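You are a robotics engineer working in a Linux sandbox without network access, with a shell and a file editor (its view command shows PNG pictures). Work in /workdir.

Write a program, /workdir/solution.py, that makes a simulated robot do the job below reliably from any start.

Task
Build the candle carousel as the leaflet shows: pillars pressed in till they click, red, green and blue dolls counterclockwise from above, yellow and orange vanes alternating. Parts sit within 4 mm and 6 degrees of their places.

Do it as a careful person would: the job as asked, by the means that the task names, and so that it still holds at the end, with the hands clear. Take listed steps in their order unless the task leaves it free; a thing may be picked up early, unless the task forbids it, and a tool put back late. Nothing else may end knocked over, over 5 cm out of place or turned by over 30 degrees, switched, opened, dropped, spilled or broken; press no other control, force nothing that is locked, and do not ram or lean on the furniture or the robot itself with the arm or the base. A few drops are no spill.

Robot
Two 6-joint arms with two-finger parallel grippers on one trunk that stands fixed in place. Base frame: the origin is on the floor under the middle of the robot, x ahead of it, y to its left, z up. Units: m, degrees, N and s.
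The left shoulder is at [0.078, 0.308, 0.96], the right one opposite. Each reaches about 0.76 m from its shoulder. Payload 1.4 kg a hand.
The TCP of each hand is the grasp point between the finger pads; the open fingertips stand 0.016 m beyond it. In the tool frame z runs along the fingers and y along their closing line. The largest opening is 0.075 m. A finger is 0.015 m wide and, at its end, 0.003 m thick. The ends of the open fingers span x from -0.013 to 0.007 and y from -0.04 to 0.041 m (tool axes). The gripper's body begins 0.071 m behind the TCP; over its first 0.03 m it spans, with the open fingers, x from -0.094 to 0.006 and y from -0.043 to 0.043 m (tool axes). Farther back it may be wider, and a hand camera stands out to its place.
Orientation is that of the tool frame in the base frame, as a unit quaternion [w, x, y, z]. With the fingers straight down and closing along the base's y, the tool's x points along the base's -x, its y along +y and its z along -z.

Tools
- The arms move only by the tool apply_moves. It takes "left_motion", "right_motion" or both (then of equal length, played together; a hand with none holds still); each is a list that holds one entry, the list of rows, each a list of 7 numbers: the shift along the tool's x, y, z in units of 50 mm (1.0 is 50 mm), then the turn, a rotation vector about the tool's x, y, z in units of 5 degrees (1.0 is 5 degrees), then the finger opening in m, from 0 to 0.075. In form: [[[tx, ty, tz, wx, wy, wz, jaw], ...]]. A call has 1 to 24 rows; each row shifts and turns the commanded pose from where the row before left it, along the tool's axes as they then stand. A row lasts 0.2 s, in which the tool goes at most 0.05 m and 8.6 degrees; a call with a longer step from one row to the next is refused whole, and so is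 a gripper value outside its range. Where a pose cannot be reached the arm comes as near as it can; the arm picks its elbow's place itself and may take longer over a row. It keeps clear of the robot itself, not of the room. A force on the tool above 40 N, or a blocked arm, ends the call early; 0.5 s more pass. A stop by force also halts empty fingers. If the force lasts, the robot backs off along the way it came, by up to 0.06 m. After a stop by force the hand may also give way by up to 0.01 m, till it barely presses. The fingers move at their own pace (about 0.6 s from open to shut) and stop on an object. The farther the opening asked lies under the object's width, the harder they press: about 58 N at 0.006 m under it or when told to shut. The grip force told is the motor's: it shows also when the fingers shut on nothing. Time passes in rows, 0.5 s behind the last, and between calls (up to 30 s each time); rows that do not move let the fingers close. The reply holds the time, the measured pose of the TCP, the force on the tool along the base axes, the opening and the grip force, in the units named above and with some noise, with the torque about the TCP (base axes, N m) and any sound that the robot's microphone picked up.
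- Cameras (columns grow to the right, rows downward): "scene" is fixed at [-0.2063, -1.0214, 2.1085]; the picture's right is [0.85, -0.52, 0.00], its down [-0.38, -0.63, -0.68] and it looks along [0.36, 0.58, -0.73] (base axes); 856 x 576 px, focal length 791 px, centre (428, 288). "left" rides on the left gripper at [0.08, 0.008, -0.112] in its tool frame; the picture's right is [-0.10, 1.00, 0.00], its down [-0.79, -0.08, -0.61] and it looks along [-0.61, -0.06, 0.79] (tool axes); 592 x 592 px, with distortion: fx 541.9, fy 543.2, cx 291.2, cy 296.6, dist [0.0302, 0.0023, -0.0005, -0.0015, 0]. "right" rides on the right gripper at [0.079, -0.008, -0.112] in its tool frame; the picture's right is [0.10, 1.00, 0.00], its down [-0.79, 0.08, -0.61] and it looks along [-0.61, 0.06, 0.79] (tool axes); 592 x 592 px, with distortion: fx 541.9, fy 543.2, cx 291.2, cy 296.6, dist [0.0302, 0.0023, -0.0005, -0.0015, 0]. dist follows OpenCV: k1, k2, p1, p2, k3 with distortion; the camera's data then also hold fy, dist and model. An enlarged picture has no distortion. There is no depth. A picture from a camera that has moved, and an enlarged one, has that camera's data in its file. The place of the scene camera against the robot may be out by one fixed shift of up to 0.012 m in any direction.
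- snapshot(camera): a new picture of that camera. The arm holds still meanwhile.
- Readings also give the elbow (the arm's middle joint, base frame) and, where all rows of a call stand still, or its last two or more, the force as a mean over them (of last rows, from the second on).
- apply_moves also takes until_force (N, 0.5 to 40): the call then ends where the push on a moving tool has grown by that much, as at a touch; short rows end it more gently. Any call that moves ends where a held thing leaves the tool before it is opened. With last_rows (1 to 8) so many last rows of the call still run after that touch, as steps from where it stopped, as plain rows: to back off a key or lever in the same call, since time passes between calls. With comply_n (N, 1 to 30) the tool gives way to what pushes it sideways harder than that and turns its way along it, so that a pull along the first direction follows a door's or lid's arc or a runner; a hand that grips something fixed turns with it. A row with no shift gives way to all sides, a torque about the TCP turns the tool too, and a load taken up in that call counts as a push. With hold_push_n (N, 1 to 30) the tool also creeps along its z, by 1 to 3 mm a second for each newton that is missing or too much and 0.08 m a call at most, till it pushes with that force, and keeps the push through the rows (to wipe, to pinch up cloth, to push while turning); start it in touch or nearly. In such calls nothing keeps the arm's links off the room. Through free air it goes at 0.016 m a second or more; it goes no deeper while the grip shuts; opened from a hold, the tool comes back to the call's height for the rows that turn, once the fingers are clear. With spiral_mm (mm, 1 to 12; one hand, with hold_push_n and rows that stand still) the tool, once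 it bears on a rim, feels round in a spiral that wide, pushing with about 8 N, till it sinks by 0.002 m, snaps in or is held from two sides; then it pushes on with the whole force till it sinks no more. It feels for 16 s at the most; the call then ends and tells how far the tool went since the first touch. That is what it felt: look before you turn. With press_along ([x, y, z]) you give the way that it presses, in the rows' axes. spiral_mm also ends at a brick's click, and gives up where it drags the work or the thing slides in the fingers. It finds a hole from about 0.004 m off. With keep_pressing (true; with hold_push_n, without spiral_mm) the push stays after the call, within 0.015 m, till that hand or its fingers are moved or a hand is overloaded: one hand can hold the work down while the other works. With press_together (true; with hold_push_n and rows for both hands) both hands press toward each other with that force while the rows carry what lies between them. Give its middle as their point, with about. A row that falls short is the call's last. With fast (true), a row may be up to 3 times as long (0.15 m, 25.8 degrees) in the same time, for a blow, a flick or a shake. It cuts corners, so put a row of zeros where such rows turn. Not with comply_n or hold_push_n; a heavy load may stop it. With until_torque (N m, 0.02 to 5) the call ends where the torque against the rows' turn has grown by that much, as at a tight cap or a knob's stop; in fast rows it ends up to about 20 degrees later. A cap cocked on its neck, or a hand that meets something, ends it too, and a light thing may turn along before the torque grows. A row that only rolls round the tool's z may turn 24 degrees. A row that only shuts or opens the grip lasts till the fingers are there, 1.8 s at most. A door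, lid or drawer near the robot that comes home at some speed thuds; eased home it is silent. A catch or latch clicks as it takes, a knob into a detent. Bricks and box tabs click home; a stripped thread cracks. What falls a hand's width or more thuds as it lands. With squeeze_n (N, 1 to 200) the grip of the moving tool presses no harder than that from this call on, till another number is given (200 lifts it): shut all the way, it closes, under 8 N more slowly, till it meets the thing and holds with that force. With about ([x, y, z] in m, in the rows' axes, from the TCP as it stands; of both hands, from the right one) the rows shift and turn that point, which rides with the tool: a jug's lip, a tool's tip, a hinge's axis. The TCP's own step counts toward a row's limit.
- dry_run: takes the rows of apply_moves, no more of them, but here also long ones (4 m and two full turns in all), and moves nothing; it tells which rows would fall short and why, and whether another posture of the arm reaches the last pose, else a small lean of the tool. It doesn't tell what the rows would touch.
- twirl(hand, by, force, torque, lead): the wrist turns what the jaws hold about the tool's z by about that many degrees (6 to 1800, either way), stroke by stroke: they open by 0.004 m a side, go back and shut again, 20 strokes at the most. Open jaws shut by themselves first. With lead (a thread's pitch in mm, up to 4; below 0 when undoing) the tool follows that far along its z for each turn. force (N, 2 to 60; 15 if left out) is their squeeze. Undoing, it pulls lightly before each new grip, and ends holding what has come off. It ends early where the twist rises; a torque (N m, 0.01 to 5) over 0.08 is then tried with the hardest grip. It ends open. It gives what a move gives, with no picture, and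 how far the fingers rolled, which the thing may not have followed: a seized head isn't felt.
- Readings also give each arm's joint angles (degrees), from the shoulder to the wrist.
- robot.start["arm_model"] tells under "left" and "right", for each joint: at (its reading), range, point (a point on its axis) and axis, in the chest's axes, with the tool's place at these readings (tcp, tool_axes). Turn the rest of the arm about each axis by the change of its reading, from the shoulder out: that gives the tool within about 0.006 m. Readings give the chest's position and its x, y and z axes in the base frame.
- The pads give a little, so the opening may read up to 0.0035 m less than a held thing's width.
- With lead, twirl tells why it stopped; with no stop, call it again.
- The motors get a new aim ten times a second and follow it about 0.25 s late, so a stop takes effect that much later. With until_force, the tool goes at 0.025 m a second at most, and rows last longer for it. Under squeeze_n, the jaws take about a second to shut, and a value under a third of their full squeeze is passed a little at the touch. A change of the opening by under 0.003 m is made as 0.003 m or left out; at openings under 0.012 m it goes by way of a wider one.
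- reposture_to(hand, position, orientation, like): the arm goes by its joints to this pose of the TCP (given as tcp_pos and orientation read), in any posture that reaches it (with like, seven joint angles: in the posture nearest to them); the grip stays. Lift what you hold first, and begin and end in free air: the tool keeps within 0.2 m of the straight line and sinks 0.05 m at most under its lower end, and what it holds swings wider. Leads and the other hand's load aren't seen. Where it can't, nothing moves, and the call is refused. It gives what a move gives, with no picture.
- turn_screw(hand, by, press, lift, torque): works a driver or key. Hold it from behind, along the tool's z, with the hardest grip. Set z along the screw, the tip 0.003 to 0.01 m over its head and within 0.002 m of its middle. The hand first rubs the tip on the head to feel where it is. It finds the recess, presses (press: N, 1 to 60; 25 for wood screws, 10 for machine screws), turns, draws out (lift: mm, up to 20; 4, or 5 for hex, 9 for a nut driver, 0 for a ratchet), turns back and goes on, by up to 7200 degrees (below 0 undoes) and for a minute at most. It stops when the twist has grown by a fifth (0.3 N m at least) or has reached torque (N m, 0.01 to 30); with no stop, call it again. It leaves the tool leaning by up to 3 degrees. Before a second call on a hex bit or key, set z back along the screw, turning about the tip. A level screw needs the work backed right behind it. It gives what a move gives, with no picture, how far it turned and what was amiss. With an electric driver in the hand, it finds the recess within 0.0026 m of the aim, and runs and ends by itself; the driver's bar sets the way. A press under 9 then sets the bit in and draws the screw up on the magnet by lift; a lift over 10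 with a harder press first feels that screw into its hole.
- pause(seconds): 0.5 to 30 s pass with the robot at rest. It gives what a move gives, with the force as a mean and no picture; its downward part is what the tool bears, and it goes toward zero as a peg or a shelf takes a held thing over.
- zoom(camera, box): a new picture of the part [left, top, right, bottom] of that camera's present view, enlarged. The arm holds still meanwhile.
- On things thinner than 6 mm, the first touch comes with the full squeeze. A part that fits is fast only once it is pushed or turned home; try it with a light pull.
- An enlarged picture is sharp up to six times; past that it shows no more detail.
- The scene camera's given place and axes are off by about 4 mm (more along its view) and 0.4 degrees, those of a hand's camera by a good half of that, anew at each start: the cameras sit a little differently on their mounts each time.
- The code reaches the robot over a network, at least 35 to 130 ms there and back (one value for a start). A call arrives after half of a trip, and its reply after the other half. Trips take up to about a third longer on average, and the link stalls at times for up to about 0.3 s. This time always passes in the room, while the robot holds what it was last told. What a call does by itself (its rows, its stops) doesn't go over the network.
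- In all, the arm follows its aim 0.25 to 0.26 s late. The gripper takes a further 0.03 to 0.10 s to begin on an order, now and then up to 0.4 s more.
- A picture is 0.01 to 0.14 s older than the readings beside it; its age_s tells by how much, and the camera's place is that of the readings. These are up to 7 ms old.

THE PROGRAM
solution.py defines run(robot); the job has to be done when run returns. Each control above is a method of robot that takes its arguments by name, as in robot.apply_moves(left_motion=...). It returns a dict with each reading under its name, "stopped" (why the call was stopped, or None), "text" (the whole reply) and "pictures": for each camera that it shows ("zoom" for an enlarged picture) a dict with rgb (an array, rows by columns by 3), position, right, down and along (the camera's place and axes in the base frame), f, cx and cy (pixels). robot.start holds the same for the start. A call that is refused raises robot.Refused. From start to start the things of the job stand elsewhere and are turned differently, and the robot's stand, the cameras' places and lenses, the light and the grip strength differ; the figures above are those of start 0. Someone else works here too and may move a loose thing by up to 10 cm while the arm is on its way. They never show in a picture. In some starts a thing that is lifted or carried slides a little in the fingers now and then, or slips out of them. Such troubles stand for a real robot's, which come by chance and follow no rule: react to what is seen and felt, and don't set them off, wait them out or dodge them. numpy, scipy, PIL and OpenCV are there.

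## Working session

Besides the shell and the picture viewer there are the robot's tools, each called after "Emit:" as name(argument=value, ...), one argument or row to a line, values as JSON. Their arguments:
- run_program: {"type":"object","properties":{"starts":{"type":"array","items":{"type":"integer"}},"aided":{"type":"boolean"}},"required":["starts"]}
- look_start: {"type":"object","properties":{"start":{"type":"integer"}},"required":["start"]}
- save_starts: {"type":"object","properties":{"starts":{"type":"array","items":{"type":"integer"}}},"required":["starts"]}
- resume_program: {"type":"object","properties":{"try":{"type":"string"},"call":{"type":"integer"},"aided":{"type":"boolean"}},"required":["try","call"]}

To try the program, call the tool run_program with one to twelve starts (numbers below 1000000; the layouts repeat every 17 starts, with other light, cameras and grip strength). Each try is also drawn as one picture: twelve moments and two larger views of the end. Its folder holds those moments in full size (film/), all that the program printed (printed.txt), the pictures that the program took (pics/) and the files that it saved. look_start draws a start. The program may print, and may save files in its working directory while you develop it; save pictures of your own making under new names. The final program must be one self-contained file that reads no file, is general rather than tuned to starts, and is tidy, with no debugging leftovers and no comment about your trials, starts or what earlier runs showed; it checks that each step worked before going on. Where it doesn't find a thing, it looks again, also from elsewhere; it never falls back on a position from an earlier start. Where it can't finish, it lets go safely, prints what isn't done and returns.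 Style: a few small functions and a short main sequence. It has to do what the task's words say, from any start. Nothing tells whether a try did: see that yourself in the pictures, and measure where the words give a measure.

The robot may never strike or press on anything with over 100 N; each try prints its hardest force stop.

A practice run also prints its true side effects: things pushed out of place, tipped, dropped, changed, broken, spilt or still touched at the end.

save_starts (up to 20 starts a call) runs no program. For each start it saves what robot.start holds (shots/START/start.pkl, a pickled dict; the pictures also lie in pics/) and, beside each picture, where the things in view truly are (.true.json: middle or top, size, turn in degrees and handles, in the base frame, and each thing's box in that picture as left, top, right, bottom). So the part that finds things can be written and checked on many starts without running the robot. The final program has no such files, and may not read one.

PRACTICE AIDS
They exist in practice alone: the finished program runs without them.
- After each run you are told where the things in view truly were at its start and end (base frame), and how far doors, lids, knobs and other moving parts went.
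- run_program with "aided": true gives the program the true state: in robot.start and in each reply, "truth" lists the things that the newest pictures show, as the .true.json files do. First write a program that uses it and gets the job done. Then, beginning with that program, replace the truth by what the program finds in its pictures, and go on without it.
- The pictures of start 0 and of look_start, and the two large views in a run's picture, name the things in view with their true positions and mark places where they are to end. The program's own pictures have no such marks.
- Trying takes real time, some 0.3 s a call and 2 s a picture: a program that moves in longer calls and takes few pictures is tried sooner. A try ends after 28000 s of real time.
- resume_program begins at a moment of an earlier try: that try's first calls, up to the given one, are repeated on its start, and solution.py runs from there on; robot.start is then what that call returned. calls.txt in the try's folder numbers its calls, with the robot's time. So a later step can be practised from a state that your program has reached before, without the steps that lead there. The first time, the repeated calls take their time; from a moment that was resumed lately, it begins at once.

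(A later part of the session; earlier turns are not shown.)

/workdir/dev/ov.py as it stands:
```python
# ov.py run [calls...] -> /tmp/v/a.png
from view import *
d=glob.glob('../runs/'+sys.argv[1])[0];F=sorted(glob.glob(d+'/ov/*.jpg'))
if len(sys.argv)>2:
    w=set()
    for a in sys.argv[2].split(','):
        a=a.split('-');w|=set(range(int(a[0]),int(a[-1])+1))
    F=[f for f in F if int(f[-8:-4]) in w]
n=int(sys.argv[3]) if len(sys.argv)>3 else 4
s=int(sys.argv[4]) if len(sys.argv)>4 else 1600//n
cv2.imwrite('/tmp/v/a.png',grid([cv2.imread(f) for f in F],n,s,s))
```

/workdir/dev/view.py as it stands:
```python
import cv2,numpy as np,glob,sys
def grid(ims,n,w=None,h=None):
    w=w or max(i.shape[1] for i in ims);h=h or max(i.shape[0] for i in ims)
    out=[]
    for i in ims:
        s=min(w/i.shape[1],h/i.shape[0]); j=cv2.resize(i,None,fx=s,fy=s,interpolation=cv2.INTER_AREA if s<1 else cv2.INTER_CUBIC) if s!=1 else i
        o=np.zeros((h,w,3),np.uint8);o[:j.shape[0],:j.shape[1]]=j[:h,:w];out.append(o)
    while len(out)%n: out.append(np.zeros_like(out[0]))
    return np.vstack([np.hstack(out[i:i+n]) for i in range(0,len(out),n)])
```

Emit:
run_program(
  starts=[1,13,16,0],
  aided=true,
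)

```text
start 1: the program ran to its end; ended at 522 s after 346 calls; force stops 0; side effects: none; picture: runs/020_start1/film.png
truly, at the start (base frame, m): carousel base middle [0.545, 0.051, 0.75], turned -91.0 degrees; doll turntable middle [0.4, 0.423, 0.834], turned -81.0 degrees; red carousel doll middle [0.638, 0.234, 0.773], turned -112.0 degrees; green carousel doll middle [0.505, 0.323, 0.773], turned -110.0 degrees; blue carousel doll middle [0.499, 0.227, 0.773], turned -74.0 degrees; carousel bridge middle [0.57, 0.286, 0.747], turned -84.0 degrees; rotor hub middle [0.545, 0.449, 0.762], turned -129.0 degrees; yellow vane middle [0.421, -0.143, 0.766], turned 3.0 degrees; orange vane middle [0.424, -0.193, 0.766], turned 3.0 degrees; yellow vane middle [0.433, -0.343, 0.766], turned 3.0 degrees; orange vane middle [0.427, -0.243, 0.766], turned 3.0 degrees; yellow vane middle [0.436, -0.393, 0.766], turned 3.0 degrees; orange vane middle [0.43, -0.293, 0.766], turned 3.0 degrees; tea light middle [0.614, -0.109, 0.748], turned -77.0 degrees; tea light middle [0.507, -0.117, 0.748], turned -93.0 degrees; tea light middle [0.552, -0.243, 0.748], turned -89.0 degrees
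truly, at the end (base frame, m): carousel base middle [0.476, 0.03, 0.75], turned -179.0 degrees; doll turntable middle [0.476, 0.03, 0.833], turned -135.0 degrees; red carousel doll middle [0.638, 0.234, 0.773], turned -112.0 degrees; green carousel doll middle [0.505, 0.323, 0.773], turned -110.0 degrees; blue carousel doll middle [0.499, 0.227, 0.773], turned -74.0 degrees; carousel bridge middle [0.57, 0.286, 0.747], turned -84.0 degrees; rotor hub middle [0.447, -0.071, 0.774], turned 156.0 degrees; yellow vane middle [0.421, -0.145, 0.767], turned 2.0 degrees; orange vane middle [0.424, -0.193, 0.766], turned 3.0 degrees; yellow vane middle [0.433, -0.343, 0.766], turned 3.0 degrees; orange vane middle [0.427, -0.243, 0.766], turned 3.0 degrees; yellow vane middle [0.436, -0.393, 0.766], turned 3.0 degrees; orange vane middle [0.43, -0.293, 0.766], turned 3.0 degrees; tea light middle [0.614, -0.109, 0.748], turned -77.0 degrees; tea light middle [0.507, -0.117, 0.748], turned -93.0 degrees; tea light middle [0.552, -0.243, 0.748], turned -89.0 degrees
FAILED step 3 not found: base

start 13: the program ran to its end; ended at 802 s after 651 calls; force stops 0; side effects: pyr bridge is still touched; picture: runs/020_start13/film.png
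truly, at the start (base frame, m): carousel base middle [0.522, 0.037, 0.75], turned -92.0 degrees; doll turntable middle [0.406, 0.416, 0.834], turned -77.0 degrees; red carousel doll middle [0.507, 0.221, 0.773], turned -84.0 degrees; green carousel doll middle [0.526, 0.342, 0.773], turned -90.0 degrees; blue carousel doll middle [0.525, 0.27, 0.773], turned -88.0 degrees; carousel bridge middle [0.615, 0.285, 0.747], turned -57.0 degrees; rotor hub middle [0.574, 0.489, 0.762], turned -86.0 degrees; yellow vane middle [0.419, -0.173, 0.766], turned 7.0 degrees; orange vane middle [0.425, -0.223, 0.766], turned 7.0 degrees; yellow vane middle [0.444, -0.372, 0.766], turned 7.0 degrees; orange vane middle [0.431, -0.273, 0.766], turned 7.0 degrees; yellow vane middle [0.45, -0.421, 0.766], turned 7.0 degrees; orange vane middle [0.437, -0.322, 0.766], turned 7.0 degrees; tea light middle [0.512, -0.126, 0.748], turned -94.0 degrees; tea light middle [0.517, -0.2, 0.748], turned -58.0 degrees; tea light middle [0.611, -0.177, 0.748], turned -128.0 degrees
truly, at the end (base frame, m): carousel base middle [0.486, 0.031, 0.75], turned -175.0 degrees; doll turntable middle [0.486, 0.031, 0.833], turned -128.0 degrees; red carousel doll middle [0.507, 0.221, 0.773], turned -84.0 degrees; green carousel doll middle [0.526, 0.342, 0.773], turned -90.0 degrees; blue carousel doll middle [0.525, 0.27, 0.773], turned -88.0 degrees; carousel bridge middle [0.489, 0.023, 0.934], turned 6.0 degrees; rotor hub middle [0.574, 0.489, 0.762], turned -86.0 degrees; yellow vane middle [0.444, -0.372, 0.766], turned 7.0 degrees; yellow vane middle [0.45, -0.421, 0.766], turned 7.0 degrees; orange vane middle [0.437, -0.322, 0.766], turned 7.0 degrees; tea light middle [0.512, -0.126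, 0.748], turned -94.0 degrees; tea light middle [0.517, -0.2, 0.748], turned -58.0 degrees; tea light middle [0.611, -0.177, 0.748], turned -128.0 degrees; tea light middle [0.676, -0.383, 0.748], turned -74.0 degrees; turned pillar middle [0.412, 0.024, 0.819], turned -138.0 degrees; turned pillar middle [0.56, 0.037, 0.819], turned -89.0 degrees
cap at step 5

start 16: the program ran to its end; ended at 767 s after 536 calls; force stops 0; side effects: pyr pillar0 is still touched; picture: runs/020_start16/film.png
truly, at the start (base frame, m): carousel base middle [0.531, 0.046, 0.75], turned -92.0 degrees; doll turntable middle [0.423, 0.423, 0.834], turned -101.0 degrees; red carousel doll middle [0.619, 0.231, 0.773], turned -93.0 degrees; green carousel doll middle [0.566, 0.253, 0.773], turned -81.0 degrees; blue carousel doll middle [0.499, 0.296, 0.773], turned -68.0 degrees; carousel bridge middle [0.693, 0.291, 0.747], turned -98.0 degrees; rotor hub middle [0.581, 0.427, 0.762], turned -89.0 degrees; yellow vane middle [0.435, -0.137, 0.766], turned -5.0 degrees; orange vane middle [0.43, -0.187, 0.766], turned -5.0 degrees; yellow vane middle [0.416, -0.336, 0.766], turned -5.0 degrees; orange vane middle [0.426, -0.237, 0.766], turned -5.0 degrees; yellow vane middle [0.412, -0.386, 0.766], turned -5.0 degrees; orange vane middle [0.421, -0.287, 0.766], turned -5.0 degrees; tea light middle [0.574, -0.157, 0.748], turned -101.0 degrees; tea light middle [0.639, -0.12, 0.748], turned -87.0 degrees; tea light middle [0.565, -0.262, 0.748], turned -83.0 degrees
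truly, at the end (base frame, m): carousel base middle [0.486, 0.005, 0.75], turned -177.0 degrees; doll turntable middle [0.486, 0.005, 0.833], turned 8.0 degrees; red carousel doll middle [0.518, -0.008, 0.801], turned -4.0 degrees; green carousel doll middle [0.481, 0.038, 0.801], turned 130.0 degrees; blue carousel doll middle [0.459, -0.016, 0.801], turned -109.0 degrees; carousel bridge middle [0.693, 0.291, 0.747], turned -98.0 degrees; yellow vane middle [0.435, -0.137, 0.766], turned -5.0 degrees; orange vane middle [0.43, -0.187, 0.766], turned -5.0 degrees; yellow vane middle [0.416, -0.336, 0.766], turned -5.0 degrees; orange vane middle [0.426, -0.237, 0.766], turned -5.0 degrees; yellow vane middle [0.412, -0.386, 0.766], turned -5.0 degrees; orange vane middle [0.421, -0.287, 0.766], turned -5.0 degrees; tea light middle [0.574, -0.157, 0.748], turned -101.0 degrees; tea light middle [0.639, -0.12, 0.748], turned -87.0 degrees; tea light middle [0.565, -0.262, 0.748], turned -83.0 degrees; tea light middle [0.652, -0.378, 0.748], turned -118.0 degrees
FAILED step 7 not found: base

start 0: the program ran to its end; ended at 611 s after 455 calls; force stops 0; side effects: pyr light2 is still touched; picture: runs/020_start0/film.png
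truly, at the start (base frame, m): carousel base middle [0.562, 0.048, 0.75], turned -90.0 degrees; doll turntable middle [0.415, 0.415, 0.834], turned -104.0 degrees; green carousel doll middle [0.533, 0.33, 0.773], turned -68.0 degrees; carousel bridge middle [0.639, 0.271, 0.747], turned -74.0 degrees; rotor hub middle [0.571, 0.438, 0.762], turned -102.0 degrees; yellow vane middle [0.424, -0.166, 0.766], turned 6.0 degrees; orange vane middle [0.429, -0.216, 0.766], turned 6.0 degrees; yellow vane middle [0.445, -0.365, 0.766], turned 6.0 degrees; orange vane middle [0.435, -0.266, 0.766], turned 6.0 degrees; yellow vane middle [0.451, -0.415, 0.766], turned 6.0 degrees; orange vane middle [0.44, -0.315, 0.766], turned 6.0 degrees; tea light middle [0.641, -0.133, 0.748], turned -90.0 degrees; tea light middle [0.549, -0.149, 0.748], turned -71.0 degrees; tea light middle [0.542, -0.267, 0.748], turned -124.0 degrees; tea light middle [0.548, -0.342, 0.748], turned -125.0 degrees; turned pillar middle [0.392, 0.323, 0.82], turned -104.0 degrees
truly, at the end (base frame, m): carousel base middle [0.481, 0.015, 0.75], turned -2.0 degrees; doll turntable middle [0.48, 0.015, 0.833], turned -155.0 degrees; red carousel doll middle [0.542, 0.214, 0.773], turned -90.0 degrees; green carousel doll middle [0.533, 0.33, 0.773], turned -68.0 degrees; blue carousel doll middle [0.498, 0.236, 0.773], turned -82.0 degrees; carousel bridge middle [0.639, 0.271, 0.747], turned -74.0 degrees; rotor hub middle [0.571, 0.438, 0.762], turned -102.0 degrees; yellow vane middle [0.424, -0.166, 0.766], turned 6.0 degrees; orange vane middle [0.429, -0.216, 0.766], turned 6.0 degrees; yellow vane middle [0.445, -0.365, 0.766], turned 6.0 degrees; orange vane middle [0.435, -0.266,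 0.766], turned 6.0 degrees; yellow vane middle [0.451, -0.415, 0.766], turned 6.0 degrees; orange vane middle [0.44, -0.315, 0.766], turned 6.0 degrees; tea light middle [0.641, -0.133, 0.748], turned -90.0 degrees; tea light middle [0.549, -0.149, 0.748], turned -71.0 degrees; tea light middle [0.424, -0.299, 0.993], turned -124.0 degrees
FAILED step 5 no free way for the right arm
```

```bash
cd /workdir/dev; python3 brief.py 020 | cut -c1-1100
```

```text
== 020_start0
 ck1@15 25s: NOTE tints [52. -153. -118. -127. 106. 101.]
 ck2@48 67s: STE togo [-83.6 -25.4 0.] 89.9 gap 7.9 togo [6.4 11.7 -0.] 9.1 gap 8.3 togo [-4.3 6.9 0.] 1.5
 ck3@80 51s: l turntable gap 9.2 h2 [-0.5 0.8 12.] [-0.7 0.8 1.1] sits [-0.3 -0.3 0.3] [0.2 0.3 -0.]
 ck4@112 49s: l pillar gap 17.2 h2 [0.2 0.2 11.] [0.2 0. 0.7] p12F @107 SOUND ['heard: snap'] p20T sits [-0.1 0.2 -0.2] [0.5 -0. 0.]
 ck5@426 365s: l pillar gap 17.2 h4 [1.2 -0.4 12.6] h8 [0.8 -1.8 14.] h3 [0.9 0.1 14.2] h14 [-2. -0.3 11.4] [-1.5 -0.6 10.9] WRI [-1.5 -0.5 11.3] WRI [-1.4 -0.5 11.3] h3 [-0.9 0.2 11.5] [2.1 -0.6 11.5] WRI [2.6 -0.9 11.6] WRI [2.3 -0.9 11.6] h2 [-0.2 -0.6 11.6] [0. -0.7 11.6] WRI [0.4 -0.7 11.7] WRI [0.7 -0.8 11.7] h3 [-2.6 2.8 11.7] [-0.7 2.2 11.8] WRI [1.8 0.8 11.8] WRI [1.5 0.9 11.8] h3 [-0.3 0.6 11.7] [11.9 -7.8 20.7] h3 [-0. -0.7 11.3] [17. -9.6 20.8] h13 [-0.1 -1.7 13.2] h3 [-0.8 1.5 13.2] h3 [-0.3 -0.1 13.2] @393 TROUBLE the pillar did not go in @398 TROUBLE the base is not where it should be h2 [0.5 1.2 11.4] [1.9 -0.9 -0.4] p12F @421 SOUND ['heard: snap'] p20T sits [-0.4 -0.6 -0.1] [0.9 0.2 -0.]
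 end@455: r tea light gap 36.6 @447 TROUBLE no free way for the right arm @449 TROUBLE no free way for the right arm @451 TROUBLE no free way for the right arm @453 TROUBLE no free way for the right arm @455 TROUBLE no free way for the right arm GAVE UP no free way for the right arm
== 020_start1
 ck1@27 45s: NOTE tints [264. -393. -313. -248. 289. 136.]
 ck2@44 35s: STE togo [-76.4 -15.6 0.] -89.3 gap 8.3 togo [-6.6 6. 0.] -0.5
 ck3@112 89s: l turntable gap 9.2 h8 [-1.6 0.7 13.8] h4 [-1. 0.4 13.] [-0.6 0.8 1.1] sits [-0.3 -0.2 0.3] [0.2 0.1 -0.]
 end@346: l hub gap 16.8 h9 [-0.4 -1.4 11.5] [-6.1 -12.5 12.6] WRI [-4.5 -5.7 13.3] WRI [-4.8 -3.2 13.2] h9 [0.2 -1.8 10.8] [-1.2 -4. 8.9] WRI [-2.8 -3.8 8.2] WRI [-2.4 -2.7 8.8] h5 [1.2 -2.4 9.7] [0.2 -1.8 9.4] WRI [-6.7 -2.6 6.9] WRI [-1.1 -1.6 -3.3] @231 SOUND ['heard: thud'] @234 TROUBLE the hub is not where it should be @262 TROUBLE not found: base @290 TROUBLE not found: base @318 TROUBLE not found: base @346 TROUBLE not found: base GAVE UP not found: base
== 020_start13
 ck1@15 26s: NOTE tints [40. -151. -112. -126. 110. 108.]
 ck2@55 77s: STE togo [-43.9 -6.7 0.] -89.5 gap 8.5 togo [10.9 -6.1 -0.] -9.8 gap 8.8 togo [-9.5 -1.9 0.] -6.8
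 ck3@94 56s: l turntable gap 9.4 h5 [-0.8 0.5 12.8] [-0.8 0.5 1.2] sits [-0. -0. 0.4] [0.2 0.1 -0.]
 ck4@134 58s: l pillar gap 16.9 h5 [0.1 0. 11.2] [-0.1 -0.1 0.8] p12F @129 SOUND ['heard: snap'] p20T sits [0.2 0.2 0.1] [0.5 -0.2 0.]
 ck5@175 58s: l pillar gap 17.1 h4 [-0.1 0.1 11.3] [2. -2. -1.4] p12F @170 SOUND ['heard: snap'] p20T sits [0.3 -0.4 -0.3] [0.2 0.3 -0.]
 end@651: STE togo [-4.1 -7.1 0.] -12.1 l bridge gap 25.4 h7 [9.7 -6.7 41.7] h3 [9.5 -6.3 40.9] h8 [5.4 -2.3 40.] h8 [3.5 -3.4 40.] h4 [5.5 -3.9 40.] h8 [3.8 -2.1 40.1] h6 [6.6 -4.8 40.] h2 [6.4 -4.3 40.1] h10 [6.9 -4.4 40.2] h3 [7.3 -1.9 40.2] h4 [6.7 -3. 40.3] h5 [5.8 -2.9 40.1] @432 TROUBLE the bridge did not go in h8 [6.4 -4.6 42.7] h10 [7.8 -5. 43.6] h5 [8.5 -5.5 43.6] h5 [5.6 -4.8 43.6] h7 [5.8 -5. 43.5] h14 [9.9 -5.5 43.1] h10 [8.9 -6.3 43.4] h4 [8.3 -5.5 43.3] GAVE UP cap
== 020_start16
 ck1@15 26s: NOTE tints [0. -66. -158. -126. 122. 112.]
 ck2@49 67s: STE togo [-55.8 -28.6 -0.] -89.9 gap 8.2 togo [7.3 -16.3 -0.] -11.9 gap 8.3 togo [-6.4 -6.7 -0.] -2.9
 ck3@115 83s: l turntable gap 9.4 h9 [0.9 -0.4 14.5] h4 [-1. 0.9 6.4] [-1.1 0.9 1.4] sits [-0.1 -0. 0.4] [0.1 0.1 -0.]
 ck4@149 52s: l red doll gap 23.6 h4 [0. -0. 0.6] sits [-0.1 -0.3 -0.5] [-0.4 0.1 0.]
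 ck5@197 82s: STE togo [0. 0. 0.] -100.6 gap 9.2 togo [-0. -0. 0.] 0.1 l green doll gap 24.1 h4 [-0.6 1. 0.4] sits [-0.2 -0.5 -0.3] [-0.3 0.2 0.]
 ck6@262 113s: STE togo [0. 0. 0.] -117.0 gap 9.2 togo [-0. 0. 0.] 0.0 l blue doll gap 23.0 h6 [0.1 0.1 -0.3] sits [0.2 0.1 0.7] [-2.1 0.8 0.]
 ck7@300 54s: l pillar gap 17.2 h5 [-0. -0.2 4.2] p12F @295 SOUND ['heard: snap'] p20T sits [0. -0.3 1.3] [0.8 -0. 0.]
 end@536: l pillar gap 17.0 h14 [0.4 -0.2 10.7] [8.4 0.9 18.4] h10 [2.9 -1.8 20.7] h2 [3.6 -0.9 22.] h4 [5. -1.5 24.3] h16 [5.5 -5.8 29.8] @498 TROUBLE the seat of the pillar has moved @502 TROUBLE the left arm was stopped on its way @507 TROUBLE the base is not where it should be @521 TROUBLE not found: base @536 TROUBLE not found: base GAVE UP not found: base
```

```bash
cd /workdir/runs/020_start0; awk '$1>=124 && $1<=235' log.txt | grep -v " J \| line_up" | cut -c1-150 | head -120
```

```text
 124  215.2      gap 17.2
 127  219.4 put_in left pillar
 127  219.4  travel right
 127  219.4     fits hub:0.87 bridge:0.89 bluedo:0.72 reddol:0.83 pillar:0.71
 128  222.0  travel left
 130  226.7     fits tealig:0.77 base:0.96 pillar:0.72
 131  226.7      hover [-3.5  2.  29.4] crooked 1.4 turns [0.0, 3.28, 0.0, -1.43, -0.79, 0.0] [7.6 3.6]
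 131  226.7     fits turnta:0.71 bridge:0.90 base:0.78 pillar:0.74
 133  230.0     fits turnta:0.78 tealig:0.77 base:0.11 pillar:0.72
 134  230.0      hover [-0.9  5.   6.2] crooked 0.3 turns [0.0, 0.54, 0.0, 0.58, -0.22, 0.0] [3. 1.]
 134  230.0     fits turnta:0.68 bridge:0.18 base:0.77 pillar:0.08
 136  233.1     fits turnta:0.76 tealig:0.77 base:0.12 pillar:0.71
 137  233.1      hover [-0.7  1.4  4.7] crooked 0.3 turns [0.0, 0.49, 0.0, -0.05, -0.18, 0.0] [0.2 0.8]
 137  233.1     fits turnta:0.69 bridge:0.08 base:0.76 pillar:0.07
 139  236.2     fits turnta:0.79 tealig:0.78 base:0.11 pillar:0.71
 140  236.2      hover [-0.3  2.5  4.9] crooked 0.3 turns [0.0, 0.49, 0.0, 0.15, -0.08, 0.0] [0.8 0.4]
 140  236.2    fits turnta:0.69 bridge:0.07 base:0.76 pillar:0.06
 141  239.4     dipped [ 0.3 -0.8 11.7]
 142  239.4    fits turnta:0.74 tealig:0.75 base:0.11 pillar:0.70
 143  239.4     seen [ 1.2 -0.4 12.6] [-0.1  0.1  0. ]
 143  239.4    fits turnta:0.69 bridge:0.11 base:0.75 pillar:0.07
 145  242.1     fits turnta:0.76 tealig:0.75 base:0.11 pillar:0.70
 146  242.1      hover [-0.3  2.6  0.1] crooked 0.3 turns [0.0, -0.08, 0.0, 0.49, -0.08, 0.0] [2.6 0.4]
 146  242.1     fits turnta:0.70 bridge:0.10 base:0.74 pillar:0.07
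 148  245.0     fits turnta:0.78 tealig:0.78 base:0.07 pillar:0.71
 149  245.0      hover [-0.1  5.4  5.3] crooked 0.2 turns [0.0, 0.43, 0.0, 0.71, -0.06, 0.0] [3.8 0.3]
 149  245.0     fits turnta:0.63 bridge:0.06 base:0.75 pillar:0.07
 151  248.0     fits turnta:0.79 tealig:0.77 base:0.15 pillar:0.71
 152  248.0      hover [-0.1  3.4  5.4] crooked 0.2 turns [0.0, 0.51, 0.0, 0.32, -0.05, 0.0] [1.7 0.2]
 152  248.0     fits turnta:0.67 bridge:0.06 base:0.76 pillar:0.06
 154  251.1     fits turnta:0.78 tealig:0.77 base:0.15 pillar:0.70
 155  251.1      hover [ 0.1 -0.   4.5] crooked 0.2 turns [0.0, 0.53, 0.0, -0.31, 0.0, 0.0] [1.6 0. ]
 155  251.1     fits turnta:0.65 bridge:0.07 base:0.73 pillar:0.08
 157  254.4     fits turnta:0.78 tealig:0.76 base:0.14 pillar:0.71
 158  254.4      hover [0.1 4.6 7.2] crooked 0.2 turns [0.0, 0.68, 0.0, 0.44, -0.02, 0.0] [2.4 0.1]
 158  254.4     fits turnta:0.70 bridge:0.08 base:0.76 pillar:0.06
 160  257.4     fits turnta:0.79 tealig:0.76 base:0.15 pillar:0.71
 161  257.4      hover [0.2 0.2 6.1] crooked 0.2 turns [0.0, 0.7, 0.0, -0.36, 0.02, 0.0] [1.9 0.1]
 161  257.4     fits turnta:0.70 base:0.77 pillar:0.06
 163  260.5     fits turnta:0.78 tealig:0.77 base:0.18 pillar:0.71
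 164  260.5      hover [1.1 4.6 7.4] crooked 0.4 turns [0.0, 0.71, 0.0, 0.42, 0.19, 0.0] [2.2 0.9]
 164  260.5     fits turnta:0.49 bridge:0.10 base:0.23 pillar:0.07 base:0.10 base:0.32 base:0.77
 166  263.9     fits turnta:0.78 tealig:0.76 base:0.17 pillar:0.70
 167  263.9      hover [0.8 2.2 7.1] crooked 0.6 turns [0.0, 0.77, 0.0, -0.05, 0.14, 0.0] [0.3 0.6]
 167  263.9    fits turnta:0.47 base:0.46 pillar:0.05 base:0.07 base:0.30 base:0.76
 168  267.4     dipped [-0.3 -1.3 12.1]
 169  267.4    fits turnta:0.76 tealig:0.72 base:0.15 pillar:0.69
 170  267.4     seen [ 0.8 -1.8 14. ] [-0.3  0.3  0. ]
 170  267.4    fits turnta:0.16 base:0.29 pillar:0.06 base:0.07 base:0.14 base:0.75
 172  270.2     fits turnta:0.76 tealig:0.75 base:0.15 pillar:0.70
 173  270.2      hover [1.1 3.7 5. ] crooked 0.8 turns [0.0, 0.48, 0.0, 0.35, 0.2, 0.0] [1.9 0.9]
 173  270.2     fits turnta:0.15 base:0.21 pillar:0.05 base:0.07 base:0.25 base:0.76
 175  273.7     fits turnta:0.75 tealig:0.73 base:0.17 pillar:0.70
 176  273.7      hover [1.  5.6 5.4] crooked 0.9 turns [0.0, 0.45, 0.0, 0.71, 0.15, 0.0] [3.8 0.7]
 176  273.7     fits turnta:0.09 base:0.18 pillar:0.05 base:0.07 base:0.22 base:0.76
 178  277.0     fits turnta:0.78 tealig:0.76 base:0.15 pillar:0.70
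 179  277.0      hover [-0.4  1.6  5.1] crooked 0.9 turns [0.0, 0.55, 0.0, -0.06, -0.14, 0.0] [0.3 0.6]
 179  277.0    fits turnta:0.09 base:0.17 pillar:0.05 base:0.07 base:0.22 base:0.76
 180  280.5     dipped [ 0.   0.  12.1]
 181  280.5    fits turnta:0.75 tealig:0.74 base:0.11 pillar:0.69
 182  280.5     seen [ 0.9  0.1 14.2] [-0.6  0.7  0. ]
 182  280.5    fits turnta:0.08 base:0.18 pillar:0.05 base:0.07 base:0.16 base:0.75
 184  283.2     fits turnta:0.72 tealig:0.70 base:0.10 pillar:0.70
 185  283.2      hover [-1.7  0.9  3.7] crooked 0.9 turns [0.0, 0.39, 0.0, -0.1, -0.42, 0.0] [0.6 1.9]
 185  283.2     fits turnta:0.13 base:0.18 pillar:0.06 base:0.07 base:0.16 base:0.76
 187  286.7     fits turnta:0.77 tealig:0.24 base:0.14 pillar:0.70
 188  286.7      hover [ 0.8 -0.6  2. ] crooked 0.9 turns [0.0, 0.27, 0.0, -0.29, 0.17, 0.0] [1.5 0.8]
 188  286.7     fits turnta:0.16 base:0.43 pillar:0.05 base:0.10 base:0.72 base:0.74
 190  290.0     fits turnta:0.79 tealig:0.07 base:0.38 pillar:0.71
 191  290.0      hover [ 0.4 -0.6  2.6] crooked 0.9 turns [0.0, 0.33, 0.0, -0.33, 0.08, 0.0] [1.8 0.4]
 191  290.0     fits turnta:0.71 base:0.75 pillar:0.07
 193  293.1     fits turnta:0.78 tealig:0.22 base:0.87 pillar:0.71
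 194  293.1      hover [ 0.6 -1.1  1.8] crooked 1.1 turns [0.0, 0.26, 0.0, -0.39, 0.12, 0.0] [2.1 0.6]
 194  293.1     fits turnta:0.71 base:0.78 pillar:0.07
 196  295.8     fits tealig:0.17 base:0.90 pillar:0.72
 197  295.8      hover [ 0.6  3.  12.2] crooked 1.2 turns [0.0, 1.34, 0.0, -0.25, 0.09, 0.0] [1.4 0.4]
 197  295.8     fits turnta:0.71 base:0.77 pillar:0.07
 199  298.9     fits tealig:0.17 base:0.94 pillar:0.73
 200  298.9      hover [ 0.6  6.2 12.5] crooked 1.3 turns [0.0, 1.27, 0.0, 0.35, 0.07, 0.0] [1.9 0.3]
 200  298.9     fits turnta:0.70 base:0.77 pillar:0.07
 202  302.0     fits tealig:0.18 base:0.88 pillar:0.73
 203  302.0      hover [ 0.7  2.9 11.6] crooked 1.4 turns [0.0, 1.28, 0.0, -0.25, 0.1, 0.0] [1.4 0.5]
 203  302.0     fits turnta:0.71 base:0.77 pillar:0.07
 205  305.0     fits tealig:0.19 base:0.95 pillar:0.72
 206  305.0      hover [ 1.   7.3 13. ] crooked 1.5 turns [0.0, 1.3, 0.0, 0.52, 0.15, 0.0] [2.8 0.7]
 206  305.0     fits turnta:0.70 base:0.77 pillar:0.07
 208  308.1     fits tealig:0.17 base:0.95 pillar:0.72
 209  308.1      hover [ 1.5  5.9 12.4] crooked 1.5 turns [0.0, 1.28, 0.0, 0.27, 0.27, 0.0] [1.5 1.3]
 209  308.1     fits turnta:0.69 base:0.76 pillar:0.06
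 211  311.2     fits tealig:0.20 base:0.87 pillar:0.74
 212  311.2      hover [ 0.   3.2 11.8] crooked 1.5 turns [0.0, 1.28, 0.0, -0.2, -0.05, 0.0] [1.1 0.2]
 212  311.2     fits turnta:0.70 base:0.77 pillar:0.06
 214  314.6     fits tealig:0.78 base:0.10 pillar:0.73
 215  314.6      hover [-0.3 12.1 17.3] crooked 0.6 turns [0.0, 1.59, 0.0, 1.27, -0.17, 0.0] [6.8 0.8]
 215  314.6     fits turnta:0.70 base:0.74 pillar:0.06
 217  317.7     fits turnta:0.76 tealig:0.19 base:0.85 pillar:0.70
 218  317.7      hover [  0.4 -12.2  -1.3] crooked 0.7 turns [0.0, 0.25, 0.0, -2.27, 0.17, 0.0] [12.   0.8]
 218  317.7     fits turnta:0.62 base:0.76 pillar:0.06
 220  320.4     fits turnta:0.79 tealig:0.16 base:0.85 pillar:0.70
 221  320.4      hover [  0.1 -10.1   4.4] crooked 0.6 turns [0.0, 0.86, 0.0, -2.25, 0.07, 0.0] [11.9  0.3]
 221  320.4     fits turnta:0.70 base:0.77 pillar:0.07
 223  323.4     fits turnta:0.79 tealig:0.20 base:0.89 pillar:0.72
 224  323.4      hover [0.3 1.8 8.2] crooked 0.6 turns [0.0, 0.9, 0.0, -0.15, 0.05, 0.0] [0.8 0.2]
 224  323.4    fits turnta:0.70 base:0.76 pillar:0.07
 225  326.9     dipped [-1.2 -0.3  9.5]
 226  326.9    fits turnta:0.74 tealig:0.18 base:0.87 pillar:0.71
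 227  326.9     seen [-2.  -0.3 11.4] [ 0.2 -0.1  0. ]
 227  326.9    fits turnta:0.70 base:0.76 pillar:0.07
 229  329.9    fits turnta:0.76 tealig:0.16 base:0.87 pillar:0.71
 230  329.9     seen [-1.5 -0.6 10.9] [ 0.3 -0.   0. ]
 230  329.9  wriggle left
 230  329.9     fits turnta:0.70 base:0.77 pillar:0.06
 232  334.4    fits turnta:0.75 tealig:0.17 base:0.86 pillar:0.70
 233  334.4     seen [-1.5 -0.5 11.3] [ 0.3 -0.   0. ]
 233  334.4  wriggle left
 233  334.4     fits turnta:0.70 base:0.75 pillar:0.07
 235  338.9    fits turnta:0.76 tealig:0.19 base:0.87 pillar:0.70
```

```bash
cd /workdir/dev; python3 ov.py 020_start0 130,131,133,134,226,227 3 540
```

```text
(no output)
```

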